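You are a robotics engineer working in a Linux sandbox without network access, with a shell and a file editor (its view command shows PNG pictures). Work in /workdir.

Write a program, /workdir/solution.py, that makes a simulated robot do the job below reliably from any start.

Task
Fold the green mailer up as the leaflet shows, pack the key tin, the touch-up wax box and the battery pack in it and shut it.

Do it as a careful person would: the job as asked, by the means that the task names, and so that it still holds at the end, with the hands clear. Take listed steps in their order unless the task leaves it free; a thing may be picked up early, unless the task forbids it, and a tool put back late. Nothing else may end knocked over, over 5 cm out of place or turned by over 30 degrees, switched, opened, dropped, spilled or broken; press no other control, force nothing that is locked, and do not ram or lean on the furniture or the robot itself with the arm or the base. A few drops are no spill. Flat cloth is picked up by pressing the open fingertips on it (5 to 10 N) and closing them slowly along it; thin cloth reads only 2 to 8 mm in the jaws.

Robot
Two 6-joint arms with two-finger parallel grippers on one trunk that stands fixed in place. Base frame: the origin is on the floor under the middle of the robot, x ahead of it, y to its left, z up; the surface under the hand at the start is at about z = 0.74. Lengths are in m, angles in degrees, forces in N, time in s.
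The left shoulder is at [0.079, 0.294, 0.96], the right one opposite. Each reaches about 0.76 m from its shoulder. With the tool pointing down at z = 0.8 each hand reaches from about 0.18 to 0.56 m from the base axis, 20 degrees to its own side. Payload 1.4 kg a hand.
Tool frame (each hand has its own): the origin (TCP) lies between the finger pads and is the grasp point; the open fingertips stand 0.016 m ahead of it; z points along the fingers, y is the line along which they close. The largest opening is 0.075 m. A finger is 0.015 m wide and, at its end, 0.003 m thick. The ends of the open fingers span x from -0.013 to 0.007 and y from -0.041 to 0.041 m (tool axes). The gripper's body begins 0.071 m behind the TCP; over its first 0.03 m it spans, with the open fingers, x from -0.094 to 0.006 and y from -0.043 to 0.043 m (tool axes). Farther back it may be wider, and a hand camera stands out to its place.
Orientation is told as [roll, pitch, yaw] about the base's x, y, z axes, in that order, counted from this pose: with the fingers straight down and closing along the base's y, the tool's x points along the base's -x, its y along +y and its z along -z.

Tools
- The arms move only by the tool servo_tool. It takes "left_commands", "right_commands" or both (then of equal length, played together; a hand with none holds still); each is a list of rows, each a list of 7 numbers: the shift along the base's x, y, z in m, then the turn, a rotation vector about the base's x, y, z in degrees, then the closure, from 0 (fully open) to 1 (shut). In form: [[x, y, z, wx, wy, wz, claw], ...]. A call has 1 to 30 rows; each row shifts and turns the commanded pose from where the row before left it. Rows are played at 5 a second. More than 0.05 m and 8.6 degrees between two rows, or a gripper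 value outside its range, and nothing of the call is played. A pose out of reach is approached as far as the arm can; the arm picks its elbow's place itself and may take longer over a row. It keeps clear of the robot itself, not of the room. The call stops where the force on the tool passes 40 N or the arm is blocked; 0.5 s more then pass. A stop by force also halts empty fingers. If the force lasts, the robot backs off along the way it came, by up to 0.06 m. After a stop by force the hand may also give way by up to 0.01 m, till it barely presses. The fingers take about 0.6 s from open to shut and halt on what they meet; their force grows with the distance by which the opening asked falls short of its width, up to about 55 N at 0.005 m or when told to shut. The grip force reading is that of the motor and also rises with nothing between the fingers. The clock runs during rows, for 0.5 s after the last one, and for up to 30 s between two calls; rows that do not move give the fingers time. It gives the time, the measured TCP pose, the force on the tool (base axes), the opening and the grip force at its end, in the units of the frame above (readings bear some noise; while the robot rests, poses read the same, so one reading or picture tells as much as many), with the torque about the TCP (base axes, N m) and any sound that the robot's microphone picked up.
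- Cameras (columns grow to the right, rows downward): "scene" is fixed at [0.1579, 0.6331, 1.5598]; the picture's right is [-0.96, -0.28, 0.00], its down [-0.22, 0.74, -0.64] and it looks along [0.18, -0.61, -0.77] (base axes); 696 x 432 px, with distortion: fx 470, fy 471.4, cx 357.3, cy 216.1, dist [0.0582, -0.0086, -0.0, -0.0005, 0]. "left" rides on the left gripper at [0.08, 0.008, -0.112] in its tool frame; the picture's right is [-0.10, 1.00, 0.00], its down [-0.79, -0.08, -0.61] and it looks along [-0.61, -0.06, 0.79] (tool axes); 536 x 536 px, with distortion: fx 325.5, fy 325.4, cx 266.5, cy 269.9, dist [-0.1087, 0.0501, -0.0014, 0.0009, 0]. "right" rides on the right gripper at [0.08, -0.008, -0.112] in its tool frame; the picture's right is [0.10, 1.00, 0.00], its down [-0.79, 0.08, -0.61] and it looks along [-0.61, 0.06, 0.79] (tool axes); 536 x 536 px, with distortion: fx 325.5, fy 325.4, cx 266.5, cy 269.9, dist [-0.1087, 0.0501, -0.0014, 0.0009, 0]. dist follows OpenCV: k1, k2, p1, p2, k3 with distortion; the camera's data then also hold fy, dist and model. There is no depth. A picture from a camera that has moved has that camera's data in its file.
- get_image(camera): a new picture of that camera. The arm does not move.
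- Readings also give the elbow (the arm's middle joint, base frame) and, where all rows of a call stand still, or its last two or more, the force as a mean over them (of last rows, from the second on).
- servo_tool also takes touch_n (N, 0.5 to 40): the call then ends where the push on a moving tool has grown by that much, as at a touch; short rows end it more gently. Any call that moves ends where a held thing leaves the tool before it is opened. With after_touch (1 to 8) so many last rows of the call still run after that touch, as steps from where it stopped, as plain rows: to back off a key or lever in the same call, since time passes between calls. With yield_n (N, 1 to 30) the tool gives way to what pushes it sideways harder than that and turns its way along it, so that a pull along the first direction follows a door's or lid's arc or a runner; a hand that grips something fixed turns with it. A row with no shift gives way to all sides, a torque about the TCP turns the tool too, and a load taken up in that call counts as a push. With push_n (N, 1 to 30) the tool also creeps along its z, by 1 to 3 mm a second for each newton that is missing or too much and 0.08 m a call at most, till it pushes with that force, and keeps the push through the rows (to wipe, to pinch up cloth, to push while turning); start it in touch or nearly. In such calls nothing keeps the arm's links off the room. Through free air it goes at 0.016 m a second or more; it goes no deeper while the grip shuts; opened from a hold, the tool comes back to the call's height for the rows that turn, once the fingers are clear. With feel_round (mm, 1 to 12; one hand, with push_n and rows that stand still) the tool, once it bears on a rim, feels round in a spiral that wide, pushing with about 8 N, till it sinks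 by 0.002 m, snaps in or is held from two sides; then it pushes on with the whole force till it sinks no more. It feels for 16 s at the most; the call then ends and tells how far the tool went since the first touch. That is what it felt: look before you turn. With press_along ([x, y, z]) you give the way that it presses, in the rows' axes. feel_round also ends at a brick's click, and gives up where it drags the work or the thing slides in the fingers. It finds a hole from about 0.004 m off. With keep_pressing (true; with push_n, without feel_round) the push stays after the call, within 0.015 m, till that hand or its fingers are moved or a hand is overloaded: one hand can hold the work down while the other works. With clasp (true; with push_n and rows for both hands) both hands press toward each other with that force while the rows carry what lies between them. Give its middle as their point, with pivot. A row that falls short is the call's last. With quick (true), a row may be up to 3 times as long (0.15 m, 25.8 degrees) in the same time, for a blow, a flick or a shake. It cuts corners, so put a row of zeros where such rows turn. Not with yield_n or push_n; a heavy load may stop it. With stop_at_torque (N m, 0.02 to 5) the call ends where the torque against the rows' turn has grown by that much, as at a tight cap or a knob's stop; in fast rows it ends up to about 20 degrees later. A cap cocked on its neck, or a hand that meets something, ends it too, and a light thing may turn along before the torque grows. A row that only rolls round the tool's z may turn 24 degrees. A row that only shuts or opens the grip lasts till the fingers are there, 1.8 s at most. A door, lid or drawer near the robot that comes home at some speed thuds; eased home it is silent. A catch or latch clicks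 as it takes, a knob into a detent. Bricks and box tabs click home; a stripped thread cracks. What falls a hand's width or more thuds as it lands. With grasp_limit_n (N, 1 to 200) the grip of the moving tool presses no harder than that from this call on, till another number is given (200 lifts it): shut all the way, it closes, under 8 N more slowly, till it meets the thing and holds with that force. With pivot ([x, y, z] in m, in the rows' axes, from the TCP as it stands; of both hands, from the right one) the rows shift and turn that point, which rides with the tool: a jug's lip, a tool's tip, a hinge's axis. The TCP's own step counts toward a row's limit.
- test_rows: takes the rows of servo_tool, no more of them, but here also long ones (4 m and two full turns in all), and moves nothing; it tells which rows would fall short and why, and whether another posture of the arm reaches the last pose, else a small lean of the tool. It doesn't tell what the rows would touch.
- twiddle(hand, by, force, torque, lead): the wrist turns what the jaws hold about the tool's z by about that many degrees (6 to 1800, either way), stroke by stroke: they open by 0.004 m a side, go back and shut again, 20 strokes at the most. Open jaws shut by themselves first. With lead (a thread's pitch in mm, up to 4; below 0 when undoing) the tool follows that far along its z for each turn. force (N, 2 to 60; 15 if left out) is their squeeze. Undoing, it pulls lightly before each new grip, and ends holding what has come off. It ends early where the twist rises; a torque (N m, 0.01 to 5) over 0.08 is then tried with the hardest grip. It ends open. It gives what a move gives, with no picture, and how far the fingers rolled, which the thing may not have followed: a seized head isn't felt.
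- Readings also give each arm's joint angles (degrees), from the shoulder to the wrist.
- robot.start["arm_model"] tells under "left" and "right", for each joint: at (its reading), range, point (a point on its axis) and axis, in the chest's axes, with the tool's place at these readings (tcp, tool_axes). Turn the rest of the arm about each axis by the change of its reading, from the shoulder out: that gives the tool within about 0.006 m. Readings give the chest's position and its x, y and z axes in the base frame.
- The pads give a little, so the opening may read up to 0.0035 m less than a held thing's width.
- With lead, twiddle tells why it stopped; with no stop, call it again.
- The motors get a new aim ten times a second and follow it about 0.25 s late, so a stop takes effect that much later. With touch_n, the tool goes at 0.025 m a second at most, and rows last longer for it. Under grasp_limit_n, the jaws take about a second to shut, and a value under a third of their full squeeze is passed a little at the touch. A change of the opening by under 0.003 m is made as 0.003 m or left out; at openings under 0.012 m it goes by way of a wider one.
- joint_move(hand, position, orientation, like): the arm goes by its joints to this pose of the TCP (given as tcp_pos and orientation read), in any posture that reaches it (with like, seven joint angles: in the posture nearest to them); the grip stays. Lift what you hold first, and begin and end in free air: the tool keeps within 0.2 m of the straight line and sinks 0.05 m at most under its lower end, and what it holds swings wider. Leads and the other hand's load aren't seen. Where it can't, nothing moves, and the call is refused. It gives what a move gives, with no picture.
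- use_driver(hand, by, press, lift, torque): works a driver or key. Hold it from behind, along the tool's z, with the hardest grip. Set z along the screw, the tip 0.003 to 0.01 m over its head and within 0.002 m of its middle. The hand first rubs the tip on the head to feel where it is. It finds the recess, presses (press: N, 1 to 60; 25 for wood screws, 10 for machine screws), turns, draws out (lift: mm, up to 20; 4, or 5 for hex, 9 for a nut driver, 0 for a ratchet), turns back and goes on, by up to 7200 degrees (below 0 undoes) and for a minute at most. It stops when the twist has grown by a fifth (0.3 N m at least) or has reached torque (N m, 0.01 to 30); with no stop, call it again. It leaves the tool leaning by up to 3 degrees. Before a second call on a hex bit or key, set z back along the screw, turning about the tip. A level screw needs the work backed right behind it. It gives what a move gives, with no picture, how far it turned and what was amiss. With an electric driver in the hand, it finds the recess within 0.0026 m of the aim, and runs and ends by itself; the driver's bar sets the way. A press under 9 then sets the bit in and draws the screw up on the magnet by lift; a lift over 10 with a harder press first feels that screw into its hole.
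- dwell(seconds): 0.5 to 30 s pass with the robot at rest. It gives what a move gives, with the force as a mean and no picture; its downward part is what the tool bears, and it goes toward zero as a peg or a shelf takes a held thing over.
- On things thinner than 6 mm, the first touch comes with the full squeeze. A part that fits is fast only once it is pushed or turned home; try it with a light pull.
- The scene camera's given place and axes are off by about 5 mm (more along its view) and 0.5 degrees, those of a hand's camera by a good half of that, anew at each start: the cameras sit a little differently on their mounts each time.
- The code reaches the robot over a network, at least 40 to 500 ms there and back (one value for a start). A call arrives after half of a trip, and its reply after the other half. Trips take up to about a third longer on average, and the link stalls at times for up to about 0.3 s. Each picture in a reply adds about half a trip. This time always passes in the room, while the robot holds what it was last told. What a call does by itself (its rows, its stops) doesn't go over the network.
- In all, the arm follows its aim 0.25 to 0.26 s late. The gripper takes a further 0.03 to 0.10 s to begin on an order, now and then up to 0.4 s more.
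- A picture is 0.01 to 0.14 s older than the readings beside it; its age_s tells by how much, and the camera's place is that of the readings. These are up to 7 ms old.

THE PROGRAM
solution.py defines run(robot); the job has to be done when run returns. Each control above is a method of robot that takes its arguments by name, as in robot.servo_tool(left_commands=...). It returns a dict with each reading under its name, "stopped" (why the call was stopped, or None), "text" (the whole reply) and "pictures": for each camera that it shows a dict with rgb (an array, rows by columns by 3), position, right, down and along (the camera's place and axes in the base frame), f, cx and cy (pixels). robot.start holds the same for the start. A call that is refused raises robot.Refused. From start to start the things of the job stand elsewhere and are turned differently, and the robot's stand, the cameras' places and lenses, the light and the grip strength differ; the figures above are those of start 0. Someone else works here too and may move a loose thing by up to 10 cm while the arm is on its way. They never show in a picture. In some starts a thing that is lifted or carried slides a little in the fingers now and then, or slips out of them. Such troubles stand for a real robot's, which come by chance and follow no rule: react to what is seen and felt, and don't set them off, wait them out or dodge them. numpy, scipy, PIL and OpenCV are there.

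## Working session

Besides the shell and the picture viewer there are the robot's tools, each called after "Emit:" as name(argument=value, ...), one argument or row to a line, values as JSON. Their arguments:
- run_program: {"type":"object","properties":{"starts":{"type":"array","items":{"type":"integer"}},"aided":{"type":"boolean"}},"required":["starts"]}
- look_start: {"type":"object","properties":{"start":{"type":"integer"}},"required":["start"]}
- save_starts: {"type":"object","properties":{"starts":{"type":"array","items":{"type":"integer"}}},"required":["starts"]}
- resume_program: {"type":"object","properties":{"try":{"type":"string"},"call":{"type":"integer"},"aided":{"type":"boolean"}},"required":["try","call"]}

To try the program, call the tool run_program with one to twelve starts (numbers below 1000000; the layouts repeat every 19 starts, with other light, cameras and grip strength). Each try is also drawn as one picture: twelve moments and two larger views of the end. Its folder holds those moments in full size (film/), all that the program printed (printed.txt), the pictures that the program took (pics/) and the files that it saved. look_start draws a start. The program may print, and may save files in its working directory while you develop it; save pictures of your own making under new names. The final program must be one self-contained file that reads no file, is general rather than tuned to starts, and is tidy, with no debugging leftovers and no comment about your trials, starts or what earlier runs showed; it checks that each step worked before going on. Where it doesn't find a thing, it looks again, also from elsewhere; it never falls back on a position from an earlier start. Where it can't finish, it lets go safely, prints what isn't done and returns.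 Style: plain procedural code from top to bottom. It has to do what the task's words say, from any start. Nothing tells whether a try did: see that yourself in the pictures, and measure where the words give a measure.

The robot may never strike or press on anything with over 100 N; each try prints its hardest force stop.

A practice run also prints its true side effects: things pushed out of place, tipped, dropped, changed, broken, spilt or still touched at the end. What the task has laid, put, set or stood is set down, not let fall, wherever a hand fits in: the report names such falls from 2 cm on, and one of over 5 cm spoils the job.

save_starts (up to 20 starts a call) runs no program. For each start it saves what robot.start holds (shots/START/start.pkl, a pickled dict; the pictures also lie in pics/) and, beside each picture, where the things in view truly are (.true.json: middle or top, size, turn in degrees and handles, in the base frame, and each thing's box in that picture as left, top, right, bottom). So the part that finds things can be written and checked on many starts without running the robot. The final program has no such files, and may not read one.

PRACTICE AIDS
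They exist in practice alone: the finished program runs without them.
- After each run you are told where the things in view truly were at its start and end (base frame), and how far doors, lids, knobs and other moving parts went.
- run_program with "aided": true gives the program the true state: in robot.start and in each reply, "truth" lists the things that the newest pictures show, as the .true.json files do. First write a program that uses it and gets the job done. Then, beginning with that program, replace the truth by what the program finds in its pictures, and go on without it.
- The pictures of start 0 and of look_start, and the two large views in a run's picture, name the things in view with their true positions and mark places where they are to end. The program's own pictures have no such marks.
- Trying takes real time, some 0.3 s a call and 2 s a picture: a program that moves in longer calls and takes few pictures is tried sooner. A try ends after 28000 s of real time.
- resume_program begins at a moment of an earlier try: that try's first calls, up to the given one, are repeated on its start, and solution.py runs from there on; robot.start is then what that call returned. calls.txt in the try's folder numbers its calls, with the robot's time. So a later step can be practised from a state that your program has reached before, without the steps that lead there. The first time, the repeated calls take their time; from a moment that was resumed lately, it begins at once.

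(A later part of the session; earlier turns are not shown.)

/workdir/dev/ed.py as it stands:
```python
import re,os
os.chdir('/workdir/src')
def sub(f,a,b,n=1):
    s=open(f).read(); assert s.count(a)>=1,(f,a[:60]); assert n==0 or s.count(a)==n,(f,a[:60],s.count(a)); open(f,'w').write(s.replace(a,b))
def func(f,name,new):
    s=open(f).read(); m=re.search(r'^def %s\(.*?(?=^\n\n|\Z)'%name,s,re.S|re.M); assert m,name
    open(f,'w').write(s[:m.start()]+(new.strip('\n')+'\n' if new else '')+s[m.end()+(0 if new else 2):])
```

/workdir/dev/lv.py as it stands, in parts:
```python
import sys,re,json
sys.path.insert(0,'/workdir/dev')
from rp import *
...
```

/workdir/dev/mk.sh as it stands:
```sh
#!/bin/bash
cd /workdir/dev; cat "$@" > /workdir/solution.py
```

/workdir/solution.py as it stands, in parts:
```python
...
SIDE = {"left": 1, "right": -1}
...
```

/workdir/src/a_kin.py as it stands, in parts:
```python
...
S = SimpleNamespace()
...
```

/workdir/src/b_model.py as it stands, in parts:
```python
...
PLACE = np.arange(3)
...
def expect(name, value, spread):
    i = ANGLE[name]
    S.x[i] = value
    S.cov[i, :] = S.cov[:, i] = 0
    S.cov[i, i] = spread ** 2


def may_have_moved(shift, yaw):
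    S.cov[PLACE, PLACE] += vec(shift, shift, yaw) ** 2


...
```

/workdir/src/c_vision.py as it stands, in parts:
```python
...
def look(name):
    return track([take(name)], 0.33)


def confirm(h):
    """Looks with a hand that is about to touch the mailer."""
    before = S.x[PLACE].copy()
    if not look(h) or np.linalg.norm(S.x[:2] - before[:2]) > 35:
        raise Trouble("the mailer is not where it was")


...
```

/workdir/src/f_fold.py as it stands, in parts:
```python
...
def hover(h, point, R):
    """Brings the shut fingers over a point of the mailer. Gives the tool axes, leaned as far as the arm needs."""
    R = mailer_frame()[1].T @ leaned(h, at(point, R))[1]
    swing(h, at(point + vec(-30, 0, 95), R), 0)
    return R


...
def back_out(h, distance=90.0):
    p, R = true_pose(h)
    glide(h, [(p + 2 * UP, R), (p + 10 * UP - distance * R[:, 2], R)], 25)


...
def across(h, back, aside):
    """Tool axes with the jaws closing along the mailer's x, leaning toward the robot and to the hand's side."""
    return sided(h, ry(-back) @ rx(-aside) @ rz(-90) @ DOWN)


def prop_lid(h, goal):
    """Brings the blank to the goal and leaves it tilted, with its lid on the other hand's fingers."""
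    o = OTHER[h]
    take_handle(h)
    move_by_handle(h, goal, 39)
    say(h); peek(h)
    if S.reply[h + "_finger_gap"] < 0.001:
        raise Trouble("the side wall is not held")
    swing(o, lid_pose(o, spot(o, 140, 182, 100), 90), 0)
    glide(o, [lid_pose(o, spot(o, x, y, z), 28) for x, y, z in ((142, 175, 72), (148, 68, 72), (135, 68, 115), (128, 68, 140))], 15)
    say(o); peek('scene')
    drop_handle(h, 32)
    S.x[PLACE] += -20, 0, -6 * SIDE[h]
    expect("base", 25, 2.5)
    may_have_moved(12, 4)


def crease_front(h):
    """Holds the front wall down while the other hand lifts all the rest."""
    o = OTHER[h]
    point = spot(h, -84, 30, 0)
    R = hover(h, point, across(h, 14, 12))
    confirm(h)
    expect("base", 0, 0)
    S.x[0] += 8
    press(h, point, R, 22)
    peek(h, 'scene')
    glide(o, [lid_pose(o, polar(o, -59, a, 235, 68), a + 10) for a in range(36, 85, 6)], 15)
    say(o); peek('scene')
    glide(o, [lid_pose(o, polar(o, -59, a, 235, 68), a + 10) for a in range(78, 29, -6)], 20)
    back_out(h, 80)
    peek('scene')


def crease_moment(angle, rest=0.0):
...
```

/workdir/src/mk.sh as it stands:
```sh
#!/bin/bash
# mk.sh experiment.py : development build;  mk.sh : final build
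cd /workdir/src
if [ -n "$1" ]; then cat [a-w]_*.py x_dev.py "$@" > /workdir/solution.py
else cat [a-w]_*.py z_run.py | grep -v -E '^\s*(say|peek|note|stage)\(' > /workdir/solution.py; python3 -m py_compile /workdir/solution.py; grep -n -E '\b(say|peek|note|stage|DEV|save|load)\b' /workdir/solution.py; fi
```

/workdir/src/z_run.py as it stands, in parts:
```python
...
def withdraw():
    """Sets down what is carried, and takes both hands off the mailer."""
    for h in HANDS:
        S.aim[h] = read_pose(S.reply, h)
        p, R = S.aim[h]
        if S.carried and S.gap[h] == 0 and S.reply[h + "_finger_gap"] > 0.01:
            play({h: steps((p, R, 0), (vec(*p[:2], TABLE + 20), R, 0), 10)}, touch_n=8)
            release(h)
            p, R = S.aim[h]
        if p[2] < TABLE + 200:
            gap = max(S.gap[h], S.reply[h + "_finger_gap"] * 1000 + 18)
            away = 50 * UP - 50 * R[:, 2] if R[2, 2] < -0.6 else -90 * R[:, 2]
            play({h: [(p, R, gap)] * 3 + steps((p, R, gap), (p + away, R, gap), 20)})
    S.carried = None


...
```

```bash
cd /workdir; ls runs | tail -30; sed -n 1,90p runs/085_start159/log.txt | cut -c1-200; cat src/x_dev.py
```

```text
078_start213
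078_start214
078_start215
078_start216
078_start217
078_start218
078_start219
078_start220
078_start221
078_start222
078_start223
079_start217
079_start218
079_start221
079_start223
080_start217
081_start217
082_start217
083_start217
084_start223
085_start138
085_start142
085_start156
085_start159
085_start161
085_start165
085_start213
085_start218
085_start222
085_start223
 #1 slr t10 360/390 d[ 5 -2  1] box[287 -77   6] T[284 -75 6] 
 #2 l t15 152/181 d[ 0  0 -2] box[288 -77   6] T[284 -75 6] 
 #3 l t17 139/168 d[1 1 0] box[288 -77   6] T[284 -75 6] 
 #4 l t19 133/156 d[ 2  0 -1] box[288 -76   6] T[284 -75 6] 
 #5 l t21 134/173 d[ 0  2 -2] box[288 -76   6] T[284 -75 6] 
 #6 l t24 100/117 d[1 1 0] box[288 -76   6] T[284 -75 6] 
 #7 l t26 50/71 d[ 0  1 -2] box[288 -76   6] T[284 -75 6] 
 #8 r t34 127/153 d[-2  0 -1] box[289 -75   6] T[284 -75 6] 
 #9 r t36 162/174 d[ 1 -2  0] box[289 -75   6] T[284 -75 6] 
 #10 r t38 141/162 d[ 2  0 -1] box[290 -75   6] T[284 -75 6] 
 #11 r t40 136/156 d[-2 -1 -1] box[291 -75   7] T[284 -75 6] 
 #12 r t43 108/145 d[1 0 0] box[291 -75   6] T[284 -75 6] 
 #13 r t44 47/61 d[-1 -1 -1] box[291 -75   6] T[284 -75 6] 
    key [444 270 -26] 1.00 0.58 [444 263 -27]
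    tou [ 458 -304   27] 0.57 0.59 [ 458 -329 -148]
    tou [634 501 -71] 0.40 0.49 [ 458 -329 -148]
    key [448 261 -21] 0.68 0.63 [444 263 -27]
    tou [ 469 -328   32] 0.57 0.94 [ 458 -329 -148]
    tou [ 469 -328   32] 0.56 0.94 [ 458 -329 -148]
    key [443 268 -27] 0.97 0.71 [444 263 -27]
    key [442 268 -27] 0.97 0.72 [444 263 -27]
    tou [ 466 -330   32] 0.55 0.91 [ 458 -329 -148]
    tou [ 466 -330   33] 0.55 0.91 [ 458 -329 -148]
    bat [ 288 -387   -4] 1.00 [ 281 -386  176]
    key [445 266 -27] 0.95 0.78 [444 263 -27]
   l t64 aim[192.1 320.9   6.5] at[192.4 320.4   6.7] F[0. 1. 0.] gap41.2
    key [495 297   0] 0.98 0.78 [493 293   0]
    key [495 297   0] 0.98 0.78 [493 293   0]
    key [496 298   0] 0.99 0.66 [493 293   0]
    tou [ 463 -311   26] 0.52 0.57 [ 458 -329 -148]
    key [498 296   2] 0.87 0.72 [493 293   0]
    tou [ 469 -328   33] 0.57 0.93 [ 458 -329 -148]
    tou [ 469 -328   33] 0.56 0.94 [ 458 -329 -148]
    key [491 300   0] 0.97 0.70 [493 293   0]
    key [491 300   0] 0.97 0.70 [493 293   0]
    tou [ 466 -330   32] 0.55 0.92 [ 458 -329 -148]
    tou [ 466 -330   32] 0.55 0.91 [ 458 -329 -148]
    bat [ 288 -386    1] 1.00 [ 281 -386  176]
 #14 s t82 91/92 d[0 0 0] box[290 -74   6] T[284 -75 6] 
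 #15 l t87 127/151 d[0 2 1] box[290 -75   6] T[284 -75 6] 
   l t90 aim[65.6 88.6 -3.1] at[64.8 82.2  3.2] F[-0. -1.  9.] gap0.0
 #16 r t92 63/84 d[0 0 1] box[291 -75   6] T[284 -75 6] 
   r t95 aim[ 67.5 -79.2  -0.2] at[ 65.6 -79.5   3.4] F[3. 1. 8.] gap0.0
   l t97 aim[69.5 99.1 -4.7] at[65.3 81.5  2.3] F[ 0. -4.  8.] gap0.0
   r t97 aim[ 74.3 -61.9  -1.3] at[ 67.3 -76.2   3.9] F[-5. -7.  8.] gap0.0
   l t98 aim[68.9 97.6 -4.7] at[65.2 81.6  2.1] F[-2. -2.  8.] gap0.0
   r t98 aim[ 71.8 -65.7  -1.2] at[ 67.6 -76.2   4.1] F[4. 1. 9.] gap0.0
 #17 lr t101 464/506 d[ 6 17  1] box[308   4   2] T[301 4 1] 
    key [496 297  -1] 0.99 0.68 [493 293   0]
    key [ 469 -299  -44] 0.58 0.57 [493 293   0]
    key [497 293   3] 0.88 0.71 [493 293   0]
    tou [ 468 -328   32] 0.57 0.94 [ 458 -329 -148]
    key [491 299   0] 0.99 0.68 [493 293   0]
    key [491 299  -1] 0.99 0.68 [493 293   0]
    tou [ 465 -331   32] 0.55 0.92 [ 458 -329 -148]
    tou [ 465 -331   32] 0.55 0.92 [ 458 -329 -148]
    bat [ 286 -387   -2] 1.00 [ 281 -386  176]
 #18 s t111 85/91 d[-1  0  0] box[307   4   2] T[301 4 1] 
== DONE making room for the blank t 110.8 call 80
 #19 l t117 73/95 d[ 1  2 -3] box[307   4   2] T[301 4 1] 
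   l t120 aim[  6.4 -88.8 -24.2] at[  13.9 -115.7    0.6] F[-1.  1. 15.] gap0.0
 #20 r t123 45/57 d[2 0 0] box[306   5   2] T[301 4 1] 
   r t125 aim[   0.  -234.6   -4. ] at[  -1.3 -236.1    0. ] F[-1. -3. 17.] gap45.9
   r t127 aim[   0.  -204.6   -1. ] at[  -1.8 -233.    -0.2] F[  1. -12.  14.] gap46.6
   r t131 aim[  -0.  -167.1   58.9] at[  -2.7 -186.8   58.8] F[ 2. -7.  8.] gap46.3
  TRUE  Rinn=65 Rtop=5 x=302 y=4
 #21 lrlr t139 903/1022 d[-2  0  1] box[307   4   1] T[302 4 1] Rinn=31
== DONE bending the right side's end up t 138.8 call 99
 #22 r t146 75/95 d[ 3 -2 -2] box[307   4   2] T[302 4 1] 
   r t149 aim[  6.3  89.8 -24.1] at[ 12.9 114.2   0.5] F[-2. -3. 15.] gap0.0
 #23 l t152 44/55 d[ 2 -1  1] box[306   4   2] T[302 4 1] 
   l t154 aim[  0.  234.6  -4. ] at[ -0.1 235.1  -0.5] F[ 0.  2. 19.] gap45.7
   l t156 aim[ -0.  204.6  -1. ] at[ -0.2 232.   -0.6] F[ 2. 11. 18.] gap46.6
   l t161 aim[ -0.  167.1  58.9] at[ -1.1 188.8  57.4] F[3. 7. 9.] gap46.4
  TRUE  Linn=63 Ltop=5 yaw=2
 #24 lrlr t168 890/1038 d[-1  1  0] box[308   3   2] T[302 3 2] Linn=29
== DONE bending the left side's end up t 168.4 call 118
 #25 l t172 168/199 d[1 0 0] box[308   3   2] T[302 3 2] 
   l t184 aim[-21.1 173.3 104.2] at[-25.  170.8 102.5] F[ 1. -0.  0.] gap2.9
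  TRUE  front=2 Linn=51 Lout=6 Ltop=7 Rinn=29 Rtop=0 x=332 y=17 yaw=-6 tilt=19
   r t192 aim[128. -68. 140.] at[128.4 -69.  137.3] F[ 7. -1. -5.] gap0.0
  TRUE  back=3 Linn=57 Lout=8 Ltop=9 lid=2 Rwin=3 x=325 y=20 yaw=-10
 #26 l t198 71/84 d[32 -7 -3] box[341  28 -13] T[324 18 -13] tilt24 
raising the back wall: the mailer is not where it was
 #27 lrlr t210 35/856 FAIL d[0 0 0] box[341  28 -13] T[209 67 0] front=3 back=-1 Linn=32/28 Rinn=31/26
 #28 s t224 19/108 FAIL d[0 0 0] box[339  75  62] T[209 67 0] front=3 back=-1 Linn=32/28 Rinn=31/26
 #29 slr t229 52/458 FAIL d[0 0 0] box[338  81 -88] T[209 67 0] front=3 back=-1 Linn=32/28 Rinn=31/26
 #30 slr t238 37/302 FAIL d[0 0 0] box[321  39 -39] T[209 67 0] front=3 back=-1 Linn=32/28 Rinn=31/26
 #31 slr t249 8/192 FAIL d[0 0 0] box[323  36 -40] T[209 67 0] front=3 back=-1 Linn=32/28 Rinn=31/26
 #32 slr t258 418/473 d[-13   4   8] box[216  66   1] T[209 67 0] front=3 back=-2 Linn=30 Rinn=30/26


# ---------------------------------------------------------------- development only
import pickle, os
np.set_printoptions(precision=2,suppress=True,linewidth=190)
TN={'front wall':'front','back wall':'back','lid':'lid','tuck flap':'flap'}
for a in HANDS:
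    for k,v in {'front ear':'front ear','back ear':'back ear','outer wall':'outer','wall top':'top','inner wall':'inner','lid wing':'wing'}.items(): TN[a+' '+k]=a+' '+v
def short(n): return n if ' ' not in n else n[0].upper()+''.join(w[0] for w in n.split()[1:]) if 'ear' in n else n[0].upper()+n.split()[1][:3]
def overlay(shot,scale=1):
    im=(255*(np.clip(shot.rgb,0,255)/255)**.75*(.6+.4*shot.clear[...,None])).astype(np.uint8)
    im=cv2.resize(im,None,fx=scale,fy=scale)
    px,ac,pan,J=visible_edges(shot,S.x,np.ones(len(NAMES),bool))
    if len(px):
        ok=edge_profile(shot,px,ac,1)[0].max(1)>.45
        for p,o in zip(px,ok): cv2.circle(im,tuple(np.rint((p+.5)*scale-.5).astype(int)),1,(255,255,0) if o else (255,0,0),-1)
    return im if shot.name=='scene' else im[::-1,::-1][int(100*scale):]
def save(n): pickle.dump({k:v for k,v in S.__dict__.items() if k not in('robot','views')},open(n+'.pkl','wb'))
def load(robot,f):
    S.__dict__.update(pickle.load(open('/workdir/runs/'+f+'.pkl','rb'))); S.robot=robot; S.reply=robot.start
    for h in HANDS:
        if not getattr(DEV,'dry',0) and np.linalg.norm(read_pose(S.reply,h)[0]-S.aim[h][0])>6: S.aim[h]=read_pose(S.reply,h)
    if len(S.x)==61: S.x=np.insert(S.x,3,0); S.cov=np.insert(np.insert(S.cov,3,0,0),3,0,1)
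    S.clicks=0; S.pressed_home=False; S.__dict__.setdefault('carried',None)
    if 'gap' not in S.__dict__: S.gap={h:75*(1-S.grip[h]) for h in HANDS}
DEV=SimpleNamespace(log=[],n=0,truth={},quiet=False,pics=True,cheat=False,last={})
_make,_track,_play=make_shot,track,play
def make_shot(reply,name):
    DEV.truth={t['name']:t for t in reply.get('truth',[])}; DEV.reply=reply
    shot=_make(reply,name); shot.truth=DEV.truth; return shot
def track(shots,enough):
    unsure=[n for n in NAMES[1:] if S.cov[ANGLE[n],ANGLE[n]]>15**2]
    x0=S.x.copy(); c0=S.cov.copy(); h=shots[0].name
    tip=lambda: tip_place(h) if h in HANDS else S.x[:3].copy()
    a=tip(); q=_track(shots,enough); DEV.n+=1; truth={}
    for shot in shots: truth.update(shot.truth)
    T={TN[n[13:]]:t['now'] for n,t in truth.items() if n[13:] in TN and 'now' in t}; m=truth.get('green mailer')
    txt=' '.join(f"{short(n)}={angle(n):.0f}"+(f"/{T[n]:.0f}" if n in T and abs(T[n]-angle(n))>1.5 else '') for n in NAMES[1:] if n in T and (abs(T[n]-x0[ANGLE[n]])>3.5 or abs(angle(n)-x0[ANGLE[n]])>3.5 or n in(unsure or{})) or n not in T and n in (unsure or {}))
    if not DEV.quiet: print(f" #{DEV.n} {''.join(s.name[0] for s in shots)} t{S.reply['time']:.0f} {S.found.sum():.0f}/{S.shown.sum():.0f}{'' if q else ' FAIL'} d{np.round(tip()-a).astype(int)} box{np.round(S.x[:3]).astype(int)}"+(f" T[{m['centre'][0]*1000:.0f} {m['centre'][1]*1000:.0f} {m['yaw']+90:.0f}]"+(f" tilt{m['tilt']}" if m['tilt'] else '') if m else ''),txt)
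    if DEV.cheat:
        for n,v in T.items(): expect(n,v,1.5)
    if DEV.pics:
        cv2.imwrite(f'o{DEV.n:03d}.jpg',np.hstack([cv2.resize(im,(im.shape[1]*432//im.shape[0],432)) for im in map(overlay,shots)])[...,::-1])
        pickle.dump((x0,c0,dict(S.seen_at),{k:v for k,v in S.reply.items() if k!='pictures'},[(s.name,s.lens,s.q,s.gap) for s in shots],unsure,truth),open(f'o{DEV.n:03d}.pkl','wb'))
    return q
def play(paths,**o):
    ok=_play(paths,**o); r=S.reply
    if ok and DEV.pics: DEV.log.append((dict(S.aim),{k:v for k,v in r.items() if k not in('pictures','truth','text')})); pickle.dump(DEV.log,open('log.pkl','wb'))
    extra={k:v for k,v in r.items() if k not in S.robot.start and k not in('truth',) and 'allow a turn' not in k and 'mean force' not in k and 'so far' not in k and 'stopped in' not in k}
    if not ok or extra: print(' !!',r['time'],str(r['stopped'])[:70],str(extra)[:160])
    return ok
def say(h,tip=TIP,tag=''):
    p,R=S.aim[h]; q=arm_angles(h,p,R)[0]; p,R=arm_pose(h,q+joint_error(h,q)); o,A=mailer_frame()
    print(f"  {tag} {h[0]} t{S.reply['time']:.0f} aim{np.round(A.T@(p+R@tip-o),1)} at{np.round(tip_place(h,tip),1)} F{np.round(A.T@S.reply[h+'_contact_force'],0)} gap{S.reply[h+'_finger_gap']*1000:.1f}")
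def peek(*cams,tag=''):
    T={}
    for c in cams:
        r=S.robot.get_image(camera=c); T.update({t['name']:t for t in r.get('truth',[])}); k=str(r.get('heard')).count('click'); S.clicks+=k
        if k: print(' !! peek click')
    m=T.get('green mailer',{})
    if DEV.cheat and tag=='set':
        for n,t in T.items():
            if n[13:] in TN and 'now' in t: expect(TN[n[13:]],t['now'],1.5)
    now={short(TN[n[13:]]):t['now'] for n,t in sorted(T.items()) if n[13:] in TN and 'now' in t}
    if m: now.update(x=m['centre'][0]*1000,y=m['centre'][1]*1000,yaw=m['yaw']+90,tilt=m['tilt'])
    new={k:v for k,v in now.items() if abs(v-DEV.last.get(k,0))>1.5}; DEV.last.update(new)
    print('  TRUE',tag,' '.join(f"{k}={v:.0f}" for k,v in new.items()))
_save=save
def save(n): _save(n); print('SAVED',n,S.calls)
class Counted:
    def __init__(s,r): s.r=r; s.start=r.start; s.Refused=r.Refused
    def __getattr__(s,k):
        def f(**a): S.calls+=1; return getattr(s.r,k)(**a)
        return f
_begin,_load=begin,load
def begin(robot): _begin(robot); S.robot=Counted(robot); S.calls=0
def load(robot,f,calls=None):
    _load(robot,f); S.robot=Counted(robot)
    if calls: S.calls=calls

import builtins
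def print(*a,**k):
    if getattr(DEV,'dry',0) or not DEV.pics or not os.path.isdir('/workdir/src') and 0: return builtins.print(*a,**k)
    with open('log.txt','a') as f: builtins.print(*a,**k,file=f)
def stage(aim):
    print('== DONE',aim,'t',S.reply['time'],'call',S.calls); _save('c%d'%S.calls) if DEV.pics else 0
def note(thing,fits):
    t=DEV.truth.get(thing.name); p=max(fits,key=lambda f:f[1])
    if p[1]>.45 and p[3] is thing: print('   ',thing.name[:3],np.round(p[0]).astype(int),' '.join(f'{f[1]:.2f}' for f in fits),*([np.round([t['centre'][0]*1000,t['centre'][1]*1000,t['yaw']]).astype(int)] if t else []))
```

```bash
cd /workdir; for r in runs/085_start* runs/0[67]*_start*; do [ -f $r/log.txt ] && { n=$(grep -n "bending the left side's end up t" $r/log.txt | head -1 | cut -d: -f1); [ -n "$n" ] && { echo "--- $r"; sed -n "$((n+1)),$((n+6))p" $r/log.txt | grep -E '^ #|TRUE' | sed -E 's/(front|Linn|Lout|Ltop|Rinn|Rtop|back|lid|Rwin|Lfe|Lbe|Rfe|Rbe|Lwin|flap|Rout)=[-0-9/]+ ?//g' | cut -c1-110 | tr '\n' '|'; echo; }; }; done 2>/dev/null | tail -70
```

```text
--- runs/068_start131
 #25 l t204 169/198 d[ 0 -2 -1] box[297  48 -10] T[304 47 -10] |  TRUE  x=383 y=35 yaw=2 tilt=29|  TRUE  y=40 yaw=-1| #26 l t231 25/64 d[ -2 -12  -1] box[380  58  -4] T[376 42 -5] tilt25 |
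--- runs/073_start116
 #22 l t208 157/200 d[-1  0  0] box[287  12   0] T[292 23 3] |  TRUE  x=384 y=29 yaw=5 tilt=31|  TRUE  x=381 yaw=2| #23 l t230 25/66 d[-8  2  0] box[385  23  -4] T[378 30 -3] tilt27 |
--- runs/073_start118
 #30 l t288 186/198 d[1 0 0] box[300   8   4] T[301 1 3] |  TRUE  x=370 y=5 yaw=0 tilt=27|  TRUE  x=373 y=14 yaw=-2| #31 l t313 29/69 d[ 3 -3  0] box[375  28  -5] T[366 16 -6] tilt25 |
--- runs/073_start121
 #25 l t188 174/199 d[2 0 1] box[309   7   1] T[303 7 1] |  TRUE  x=361 y=11 tilt=25|  TRUE  x=364 y=20 yaw=-3| #26 l t215 26/70 d[  5 -12   0] box[374  37  -5] T[358 22 -6] tilt24 |
--- runs/073_start124
 #26 l t190 171/199 d[ 2 -1  0] box[299  11   5] T[308 8 5] |  TRUE  x=375 yaw=0 tilt=24|  TRUE  x=379 y=21 yaw=-2 tilt=26| #27 l t216 29/71 d[8 2 1] box[370  24  -4] T[370 21 -4] tilt24 |
--- runs/073_start132
 #25 l t176 178/200 d[ 1  1 -1] box[307  61  -1] T[303 53 -3] |  TRUE  x=364 y=38 tilt=25|  TRUE  y=45 yaw=-5| #26 l t202 31/69 d[  8 -17   0] box[370  69  -6] T[356 45 -8] tilt25 |
--- runs/073_start133
 #26 l t253 167/199 d[3 0 0] box[301  56   0] T[312 56 0] |  TRUE  x=387 y=48 yaw=3 tilt=30|  TRUE  x=384 yaw=0| #27 l t285 23/65 d[-3 -6 -1] box[380  60  -5] T[378 51 -6] tilt26 |
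--- runs/073_start136
 #25 l t159 164/201 d[0 0 0] box[326   9   4] T[324 18 5] |  TRUE  x=366 y=24 yaw=0 tilt=23|  TRUE  x=369 y=34 tilt=25| #26 l t180 29/73 d[8 1 1] box[371  24  -4] T[360 33 -3] tilt24 |
--- runs/073_start138
 #25 l t169 175/199 d[ 2 -1  0] box[334  10   2] T[338 13 2] |  TRUE  x=359 y=18 yaw=-3 tilt=18|  TRUE  x=355 y=24 yaw=-7 tilt=22| #26 l t190 48/81 d[21  7 -1] box[351  13 -10] T[345 19 -11] tilt24 |
--- runs/073_start142
 #24 l t128 159/192 d[ 0 -1  1] box[359   9  -6] T[360 9 -6] |  TRUE  x=354 y=15 tilt=17|  TRUE  x=349 y=22 yaw=-9 tilt=21| #25 l t154 48/79 d[23  6 -1] box[349  13 -11] T[343 17 -11] tilt24 |
--- runs/073_start146
 #28 l t158 173/199 d[1 0 0] box[405  55  -7] T[418 44 -8] |  TRUE  x=381 y=40 yaw=-5 tilt=17|  TRUE  x=376 y=44| #29 l t185 45/90 d[34 17  0] box[361  44  -2] T[368 35 -4] |
--- runs/073_start147
 #25 l t158 166/198 d[ 1  0 -2] box[400  59   2] T[403 69 3] |  TRUE  x=384 y=53 tilt=26|  TRUE  x=388 y=60 yaw=0 tilt=28| #26 l t185 25/67 d[-3  5  0] box[388  51  -4] T[381 61 -4] tilt25 |
--- runs/073_start149
 #25 l t170 175/198 d[ 1 -2  1] box[309   6  -3] T[312 -3 -4] |  TRUE  x=369 y=1 tilt=23|  TRUE  x=374 y=13 tilt=25| #26 l t196 26/66 d[ 11 -10   1] box[368  36  -4] T[366 13 -6] tilt24 |
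--- runs/074_start153
 #25 l t160 175/199 d[ 2 -1  0] box[405  13   1] T[416 10 0] |  TRUE  x=402 y=7 tilt=30|  TRUE  x=393 y=11 yaw=-5 tilt=28| #26 l t186 43/69 d[14 -3 -3] box[389  25  -9] T[389 12 -10] tilt25 |
--- runs/074_start156
 #26 l t192 181/200 d[ 1 -1  0] box[302   3   7] T[303 -3 6] |  TRUE  x=361 y=7 yaw=-3 tilt=30|  TRUE  | #27 l t218 37/87 d[ 8 -2  1] box[368  18  -9] T[356 10 -11] tilt25 |
--- runs/074_start158
 #24 l t166 169/199 d[ 0 -1 -2] box[414  34   1] T[395 33 0] |  TRUE  x=369 y=30 tilt=34|  TRUE  x=356 y=33 yaw=-3 tilt=30| #25 l t194 31/76 d[ 12 -10   2] box[382  43  -8] T[349 34 -10] tilt25 |
--- runs/074_start159
 #25 l t174 179/197 d[1 0 0] box[308   4   3] T[302 4 2] |  TRUE  x=355 y=11 yaw=-2 tilt=30|  TRUE  x=348 y=13 yaw=-5 tilt=28| #26 l t200 50/69 d[15 -4 -2] box[359  24 -10] T[341 15 -11] tilt25 |
--- runs/074_start160
 #25 l t211 170/199 d[2 0 0] box[339  53   4] T[351 55 5] |  TRUE  x=379 y=46 yaw=2 tilt=34|  TRUE  x=373 y=49 yaw=-1 tilt=31| #26 l t238 31/74 d[10 -3  0] box[366  54  -8] T[366 51 -8] tilt25 |
--- runs/074_start161
 #24 l t144 158/196 d[1 0 0] box[354   6  -8] T[356 6 -9] |  TRUE  y=18 yaw=-3 tilt=30|  TRUE  x=348 yaw=-5 tilt=26| #25 l t172 41/81 d[24  0 -1] box[349  19 -11] T[343 23 -11] tilt23 |
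--- runs/074_start163
 #25 l t170 171/196 d[ 3 -2  1] box[301   7  10] T[294 9 10] |  TRUE  x=342 y=19 yaw=-3 tilt=24|  TRUE  x=338 yaw=-6| #26 l t197 47/82 d[23  6 -1] box[349  13 -11] T[334 19 -12] tilt24 |
--- runs/074_start164
 #25 l t171 166/195 d[ 2 -1  0] box[400  16   4] T[412 14 4] |  TRUE  x=398 y=6 tilt=35|  TRUE  x=392 y=9 yaw=0 tilt=32| #26 l t197 30/73 d[ 5 -2  1] box[386  24  -6] T[387 16 -7] tilt25 |
--- runs/074_start165
 #28 l t150 179/197 d[ 1 -1  0] box[413  52  -7] T[425 43 -8] |  TRUE  x=400 y=38 yaw=-2 tilt=32|  TRUE  x=386 yaw=-5 tilt=27| #29 l t176 41/67 d[ 17 -11  -2] box[380  60 -10] T[381 40 -11] tilt24 |
--- runs/074_start167
 #20 l t106 170/196 d[ 1  0 -1] box[428  34  -8] T[426 32 -9] |  TRUE  x=393 yaw=-1 tilt=33|  TRUE  x=387 y=39 yaw=-3 tilt=26| #21 l t134 31/76 d[11 -3  0] box[396  37  -7] T[383 39 -9] tilt24 |
--- runs/074_start168
 #25 l t172 173/198 d[ 0 -1  0] box[303   4  -5] T[309 -3 -7] |  TRUE  x=373 y=3 yaw=1 tilt=36|  TRUE  x=370 y=5 yaw=-1 tilt=32| #26 l t201 30/73 d[ 8 -5  1] box[370  26  -6] T[365 12 -8] tilt25 |
--- runs/074_start169
 #29 l t213 172/197 d[ 1 -1 -1] box[301  44  -7] T[307 44 -7] |  TRUE  x=363 y=40 yaw=-2 tilt=30|  TRUE  x=361 y=44 yaw=-4 tilt=28| #30 l t243 42/74 d[17  3 -2] box[357  41  -8] T[356 44 -8] tilt24 |
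--- runs/076_start153
 #25 l t160 173/199 d[2 0 0] box[405  12   1] T[416 7 0] |  TRUE  x=404 tilt=31|  TRUE  x=395 y=12 yaw=-5 tilt=29| #26 l t187 30/80 d[ 11 -13   2] box[397  30  -9] T[392 13 -10] tilt25 |
--- runs/076_start156
 #25 l t172 175/199 d[ 1 -1  0] box[303   4   7] T[304 -2 6] |  TRUE  x=369 y=4 yaw=1 tilt=33|  TRUE  x=364 yaw=-3 tilt=31| #26 l t198 37/80 d[ 7 -1  1] box[369  19  -8] T[356 7 -10] tilt25 |
--- runs/076_start163
 #25 l t170 170/198 d[ 3 -2  1] box[302   8  10] T[295 9 10] |  TRUE  x=354 y=15 yaw=0 tilt=31|  TRUE  x=346 yaw=-4 tilt=28| #26 l t197 40/68 d[14 -2 -3] box[359  25  -9] T[344 17 -9] tilt25 |
--- runs/076_start203
 #28 l t155 169/195 d[ 1  0 -1] box[415  52  -8] T[426 40 -9] |  TRUE  x=407 y=34 yaw=0 tilt=35|  TRUE  x=398 yaw=-3 tilt=30| #29 l t182 31/79 d[11 -1  0] box[389  50  -9] T[388 35 -10] tilt24 |
--- runs/076_start210
 #25 l t189 171/201 d[2 0 0] box[403   9   3] T[414 4 2] |  TRUE  x=408 y=7 tilt=36|  TRUE  x=403 y=11 yaw=-2 tilt=32| #26 l t221 35/77 d[  7 -11   1] box[400  30  -8] T[398 17 -10] tilt25 |
--- runs/076_start211
 #22 l t233 176/200 d[-1  1  0] box[286  16   0] T[290 26 2] |  TRUE  x=362 y=30 tilt=31|  TRUE  x=355 yaw=-2 tilt=28| #23 l t263 42/71 d[ 19 -12  -2] box[355  32 -10] T[349 33 -7] tilt24 |
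--- runs/079_start217
 #25 l t183 172/194 d[1 0 0] box[338  52   4] T[351 54 4] |  TRUE  x=377 y=41 yaw=1 tilt=33|  TRUE  | #26 l t208 26/66 d[2 0 0] box[374  51  -7] T[376 44 -7] tilt26 |
--- runs/079_start218
 #24 l t145 176/193 d[0 0 1] box[356   7  -7] T[358 8 -7] |  TRUE  x=350 y=19 yaw=-4 tilt=26|  TRUE  x=342 yaw=-7 tilt=24| #25 l t171 47/76 d[25 -8 -1] box[349  26 -11] T[340 19 -12] tilt24 |
--- runs/079_start221
 #25 l t170 174/200 d[ 2  0 -1] box[404  10   7] T[416 7 7] |  TRUE  x=397 y=5 yaw=3 tilt=33|  TRUE  x=385 y=9 yaw=-2 tilt=31| #26 l t196 36/87 d[11 -3  1] box[379  21  -8] T[379 13 -9] tilt25 |
--- runs/079_start223
 #25 l t160 170/198 d[ 1  0 -1] box[405  62   2] T[407 71 3] |  TRUE  x=388 y=56 yaw=4 tilt=38|  TRUE  x=393| #26 l t183 21/66 d[-8  2 -1] box[398  53  -4] T[390 57 -5] tilt26 |
```

```bash
cd /workdir/src; python3 - <<'E'
import sys; sys.path.insert(0,'/workdir/dev')
from ed import *
sub('c_vision.py','''def confirm(h):
    """Looks with a hand that is about to touch the mailer."""
    before = S.x[PLACE].copy()
    if not look(h) or np.linalg.norm(S.x[:2] - before[:2]) > 35:''','''def confirm(h, leeway=35.0):
    """Looks with a hand that is about to touch the mailer."""
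    before = S.x[PLACE].copy()
    if not look(h) or np.linalg.norm(S.x[:2] - before[:2]) > leeway:''')
sub('f_fold.py','''    R = hover(h, point, across(h, 14, 12))
    confirm(h)''','''    R = hover(h, point, across(h, 14, 12))
    confirm(h, 65)''')
sub('f_fold.py','''    back_out(h, 80)
    may_have_moved(3, 1)
    confirm(h)
''','''    back_out(h, 80)
    may_have_moved(3, 1)
    confirm(h, 65)
''')
sub('f_fold.py','''    expect("base", 25, 2.5)
    may_have_moved(12, 4)''','''    expect("base", 25, 2.5)
    may_have_moved(15, 4)''')
sub('z_run.py','else -90 * R[:, 2]','else -140 * R[:, 2]')
E
sed -n 90,150p /workdir/runs/085_start159/log.txt | cut -c1-170; grep -n -B12 -A14 "not where" /workdir/runs/085_start165/log.txt | cut -c1-170; cat dall.sh
```

```text
 #32 slr t258 418/473 d[-13   4   8] box[216  66   1] T[209 67 0] front=3 back=-2 Linn=30 Rinn=30/26
 #33 lrlr t265 657/743 d[ 1 -2  1] box[216  66   1] T[209 67 0] front=3 back=-2 Linn=28 Rinn=30/26
== DONE bending the left side's end up t 264.9 call 159
 #34 l t271 157/197 d[2 0 0] box[216  67   1] T[209 67 0] front=3 Rinn=30/26
   l t285 aim[-21.1 173.3 104.2] at[-25.3 172.5 102.7] F[-4.  1.  0.] gap2.2
  TRUE  back=-1 Linn=53 lid=-0 Rinn=26 Rwin=1 x=336 y=17 yaw=-6 tilt=24
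   r t292 aim[128. -68. 140.] at[126.7 -67.7 140.3] F[ 7.  0. -3.] gap0.0
  TRUE  back=2 Linn=56 Rwin=3 yaw=-8
 #35 l t299 9/71 FAIL d[0 0 0] box[378  26  -4] T[330 15 -12] tilt25 front=3
raising the back wall: the mailer is not where it was
 #36 lrlr t311 39/625 FAIL d[0 0 0] box[378  26  -4] T[210 65 0] front=3 back=-2/0 Linn=32/29 Rinn=30/25
 #37 s t325 12/107 FAIL d[0 0 0] box[335  57  54] T[210 65 0] front=3 back=-2 Linn=32/29 Rinn=30/25
 #38 slr t330 40/274 FAIL d[0 0 0] box[316 129  43] T[210 65 0] front=3 back=-2/0 Linn=32/29 Rinn=30/25
 #39 slr t339 41/313 FAIL d[0 0 0] box[326  41 -37] T[210 65 0] front=3 back=-2/0 Linn=32/29 Rinn=30/25
 #40 slr t349 28/210 FAIL d[0 0 0] box[323  41 -37] T[210 65 0] front=3 back=-2/0 Linn=32/29 Rinn=30/25
 #41 slr t358 421/463 d[-15   4   8] box[216  64   1] T[210 65 0] front=3 back=-2/0 Linn=29 Rinn=29/25
 #42 lrlr t365 655/742 d[ 0 -1  1] box[217  64   0] T[210 65 0] front=3 back=-2/0 Linn=28 Rinn=29/25
== DONE bending the left side's end up t 364.6 call 200
 #43 l t370 153/198 d[ 2 -1  1] box[216  64   1] T[210 65 0] front=3 Rinn=29/25
   l t384 aim[-21.1 173.3 104.2] at[-26.2 171.2 103. ] F[-4.  2.  2.] gap2.2
  TRUE  back=-1 front=6 Linn=59 Lout=-2 x=354 y=12 yaw=-1 tilt=33
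   r t392 aim[128. -68. 140.] at[128.7 -68.8 138.7] F[ 3. -0. -2.] gap0.0
  TRUE  Lout=-0 Rwin=1 x=356 y=10
 #44 l t398 30/71 d[2 2 1] box[374  18  -7] T[352 11 -9] tilt26 front=26/2 Lfe=-1/3
   l t402 aim[-111.7   44.8   -9. ] at[-84.2  33.5   2.5] F[ 0. -0. 18.] gap0.0
  TRUE  back=8 front=34 Linn=30 Lout=2 Ltop=1 lid=3 Rwin=10 x=365 y=12 tilt=35
   r t407 aim[-34.4 -68.  235.1] at[-28.7 -68.4 235.8] F[ 1.  1. -3.] gap0.0
  TRUE  front=83 lid=5 Rwin=13 x=322 tilt=83
  TRUE  back=1 front=38 lid=1 Rwin=2 x=361 tilt=37
   l t417 aim[-61.   67.9 -21.6] at[-17.6  48.7   1.6] F[ 0. -1. 15.] gap0.0
  106 r t420 aim[ 16.8 -60.2 116.8] at[ 26.3 -59.7 121.8] F[ 8. -1.  0.] gap0.0
  TRUE  back=106 front=33 Rwin=8 flap=-5 x=369 yaw=-7 tilt=0
 #45 l t425 87/104 d[7 6 0] box[375  15  -6] T[368 12 -7] Rwin=6
 #46 l t429 119/141 d[1 0 0] box[374  14  -7] T[367 13 -8] 
   l t439 aim[ 23.3 193.3  -5.2] at[ 19.2 166.1  22.7] F[ 4.  4. 30.] gap3.2
  TRUE  back=52 Linn=59 Lout=-0 Ltop=-1 flap=-1 x=359 y=-7 yaw=-9
 !! 445.9 stopped in row 30 (right hand): the force on the tool passed its limit {}
  153 r t446 aim[  1.  -60.2  37.1] at[  1.  -60.2  37.1] F[ 1. -2.  9.] gap0.0
  TRUE  back=144 Lbe=-18 Linn=54 Ltop=5 Rbe=-18 x=354
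 #47 lrlr t466 810/1044 d[ 1 25  0] box[388  -5   4] T[382 -7 3] front=33 back=72 lid=-0 Lbe=-6 Linn=28 Rwin=3/7
== DONE raising the back wall t 466.4 call 249
 #48 r t473 130/152 d[-1  0  1] box[388  -5   4] T[382 -7 3] Rinn=29/25 Rwin=4/7
   r t476 aim[-21.9 -84.8 -25.5] at[ 12.3 -63.3  -3.1] F[-4. -1. 26.] gap0.0
 #49 l t479 90/99 d[-1  1  0] box[388  -5   4] T[382 -7 3] 
  163 l t486 aim[-17.3  68.6   8.2] at[-6.2 47.  22.7] F[-12.   5.  26.] gap29.9
  TRUE  back=70 front=150 Lbe=-6 Lfe=-34 Ltop=0 Rbe=-6 Rfe=-34 x=393 y=-3 yaw=-3
  171 l t487 aim[-24.8  79.4  -3.6] at[-3.4 47.7 15.4] F[-7.  0. 23.] gap29.9
  TRUE  front=160 Lfe=-74 Rfe=-70
 #50 lrlr t498 851/1042 d[-23  -8   0] box[399  -1  -2] T[392 -4 -3] front=80 Lfe=-34 Rfe=-34
== DONE raising the front wall t 497.5 call 266
 #51 l t505 100/121 d[-1  0 -1] box[399  -1  -2] T[392 -4 -3] 
   l t511 aim[-66.2  42.   42.8] at[-63.5  43.9  38. ] F[ 3. -3.  1.] gap2.7
 #52 lr t516 367/455 d[-3  3  1] box[393  17   0] T[387 15 -1] Lfe=-29
== DONE squaring the box up t 516.1 call 276
 #53 l t519 194/253 d[-1  1  1] box[394  17   0] T[387 15 -1] 
   l t522 aim[-34.9  66.1 -17.6] at[-7.6 51.  -4.2] F[-6.  3. 33.] gap0.0
 #54 r t524 59/110 d[1 1 1] box[394  16   0] T[387 15 -1] 
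   r t531 aim[-42.7 -60.   35.2] at[-40.  -60.2  38.6] F[-2. -2.  4.] gap0.0
  TRUE  front=79 Lfe=-29 Linn=28 Rfe=151 x=387 y=14 yaw=-1
  TRUE  Rfe=77
 #55 r t537 87/107 d[-2  0  2] box[395  15   0] T[387 14 -1] 
71-   r t164 aim[128. -68. 140.] at[128.6 -69.6 138.5] F[ 8. -0. -4.] gap0.0
72-  TRUE  Linn=56 Lout=-3 x=420 y=29 yaw=3
73- #29 l t170 18/55 d[-7 -7 -2] box[413  60  -6] T[413 29 -7] tilt26 
74-   l t174 aim[-114.6   42.4   -9.4] at[-86.3  30.1   1.8] F[ 0. -2. 16.] gap0.0
75-  TRUE  back=6 front=36 Lfe=5 Linn=30 Lout=4 Ltop=2 Rwin=9 x=424 y=27 yaw=0 tilt=36
76-   r t178 aim[-34.4 -68.  235.1] at[-27.  -69.3 233.1] F[ 8.  0. -2.] gap0.0
77-  TRUE  front=80 Lfe=1 lid=6 Rwin=7 x=373 y=21 yaw=-7 tilt=80
78-  TRUE  back=1 front=36 Lout=1 lid=1 Rwin=2 x=410 y=16 tilt=36
79-   l t188 aim[-64.   63.6 -22.3] at[-16.4  40.7   2.6] F[-0. -1. 20.] gap0.0
80-  110 r t192 aim[ 16.3 -60.1 116.2] at[ 19.6 -59.6 116.8] F[ 6.  1. -2.] gap0.0
81-  TRUE  back=99 front=25 lid=7 x=407 y=13 yaw=-17 tilt=0
82- #30 l t196 77/122 d[ 4 30  0] box[396  27 -16] T[407 13 -17] front=32/25 back=44/48 Rwin=6/1
83:raising the back wall: the mailer is not where it was
84- #31 lrlr t210 893/1065 d[-4  0  0] box[391  21 -21] T[400 13 -22] front=26 back=41 Linn=31 Rwin=3/1
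85-== DONE bending the left side's end up t 209.9 call 132
86- #32 l t216 129/160 d[ 3 -2 -1] box[391  21 -21] T[400 13 -22] 
87- #33 lr t232 472/518 d[ 0 24  0] box[419  25   0] T[430 15 -1] 
88- #34 l t243 100/110 d[ 20 -19   0] box[410  41   4] T[424 32 3] 
89-   l t253 aim[ 21.9 194.1  -4.7] at[ 18.4 161.5  25.7] F[-1.  3. 30.] gap2.4
90-  TRUE  back=42 Linn=59 Ltop=-1 lid=0 x=415 y=1 yaw=2
91-  164 r t262 aim[ -0.5 -86.2  -7.7] at[ -1.9 -66.7  24.8] F[ 0. -9. 29.] gap0.0
92-  TRUE  back=148 Lbe=-24 Rbe=-24
93- #35 lrlr t282 878/1054 d[ 8 28  1] box[411  19   3] T[421 9 3] front=26 back=75 Linn=31
94-== DONE raising the back wall t 282.0 call 165
95- #36 r t289 133/164 d[-1 -1  0] box[411  19   3] T[421 9 3] Rinn=30/26
96-   r t292 aim[-22.6 -86.5 -28.7] at[ 14.5 -62.9  -4.1] F[-2. -2. 25.] gap0.0
97- #37 l t294 75/78 d[0 0 0] box[411  19   3] T[421 9 3] Rinn=30/26
#!/bin/bash
( python3 dry.py 0,1,2,3,4,5,6,7,8,9 "$@" > /tmp/d1.txt 2>&1 & python3 dry.py 10,11,12,13,14,15,16,17,18 "$@" > /tmp/d2.txt 2>&1; wait )
cat /tmp/d1.txt /tmp/d2.txt | grep -v "^   " | cut -c1-200 | tr '\n' ';' | sed 's/;\([0-9][0-9]* \)/\n\1/g; s/DRY //g; s/\.//g; s/  */ /g; s/\[ /[/g; s/ dry ok//g; s/aside //g' | cut -c1-260; echo
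```

```bash
cd /workdir/src; python3 - <<'E'
import sys; sys.path.insert(0,'/workdir/dev')
from ed import *
sub('f_fold.py','S.x[PLACE] += -20, 0, -6 * SIDE[h]','S.x[PLACE] += -28, 0, -6 * SIDE[h]')
E
./mk.sh z_run.py; ./dall.sh; ./mk.sh; wc -l ../solution.py
```

```text
0 628 305;tou [475 -162 -1] [516 -162 0];bat [265 -217 80] [484 -226 0]
1 648 311;bat [559 -300 115] [556 -328 0];pull tou [633 -272 -86] [584 -255 -86];pull tou [584 -255 -86] [535 -238 -86];tou [633 -272 -86] [532 -240 0]
2 604 297;key [283 321 159] [356 358 0];bat [311 -276 158] [356 -306 0]
3 629 304;tou [478 -200 99] [516 -224 0];key [537 262 -125] [540 264 0]
4 630 305;key [389 256 -6] [492 296 0];bat [558 -108 126] [500 -288 0]
5 638 306;key [561 175 -81] [548 216 0];tou [254 -253 150] [484 -312 0]
6 597 288;key [649 240 -57] [548 238 0]
7 626 305;key [444 263 -27] [492 296 0];bat [281 -386 176] [356 -376 0]
8 626 303;key [437 300 98] [492 326 0];tou [473 -161 15] [524 -162 0]
9 610 289
10 632 306;key [493 276 50] [508 280 0];tou [393 -243 -107] [396 -312 0]
11 629 305;tou [592 -139 19] [548 -216 0];bat [508 -135 75] [508 -280 0]
12 627 304;key [425 297 59] [428 352 0];bat [340 -290 -138] [540 -272 0]
13 650 308;pull key [701 202 -72] [666 241 -72];pull key [666 241 -72] [631 279 -72];pull key [631 279 -72] [596 318 -72];key [701 202 -72] [548 334 0]
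14 629 303;bat [332 -146 -42] [516 -202 0];tou [583 -169 126] [420 -178 0]
15 580 278
16 647 309;key [462 174 67] [508 216 0];pull tou [586 -296 82] [544 -265 82];tou [586 -296 82] [548 -264 0]
17 621 297;bat [334 -269 -168] [484 -228 0]
18 624 304;tou [470 -107 175] [516 -138 0];bat [427 -229 -115] [428 -282 0];

2075 ../solution.py
```

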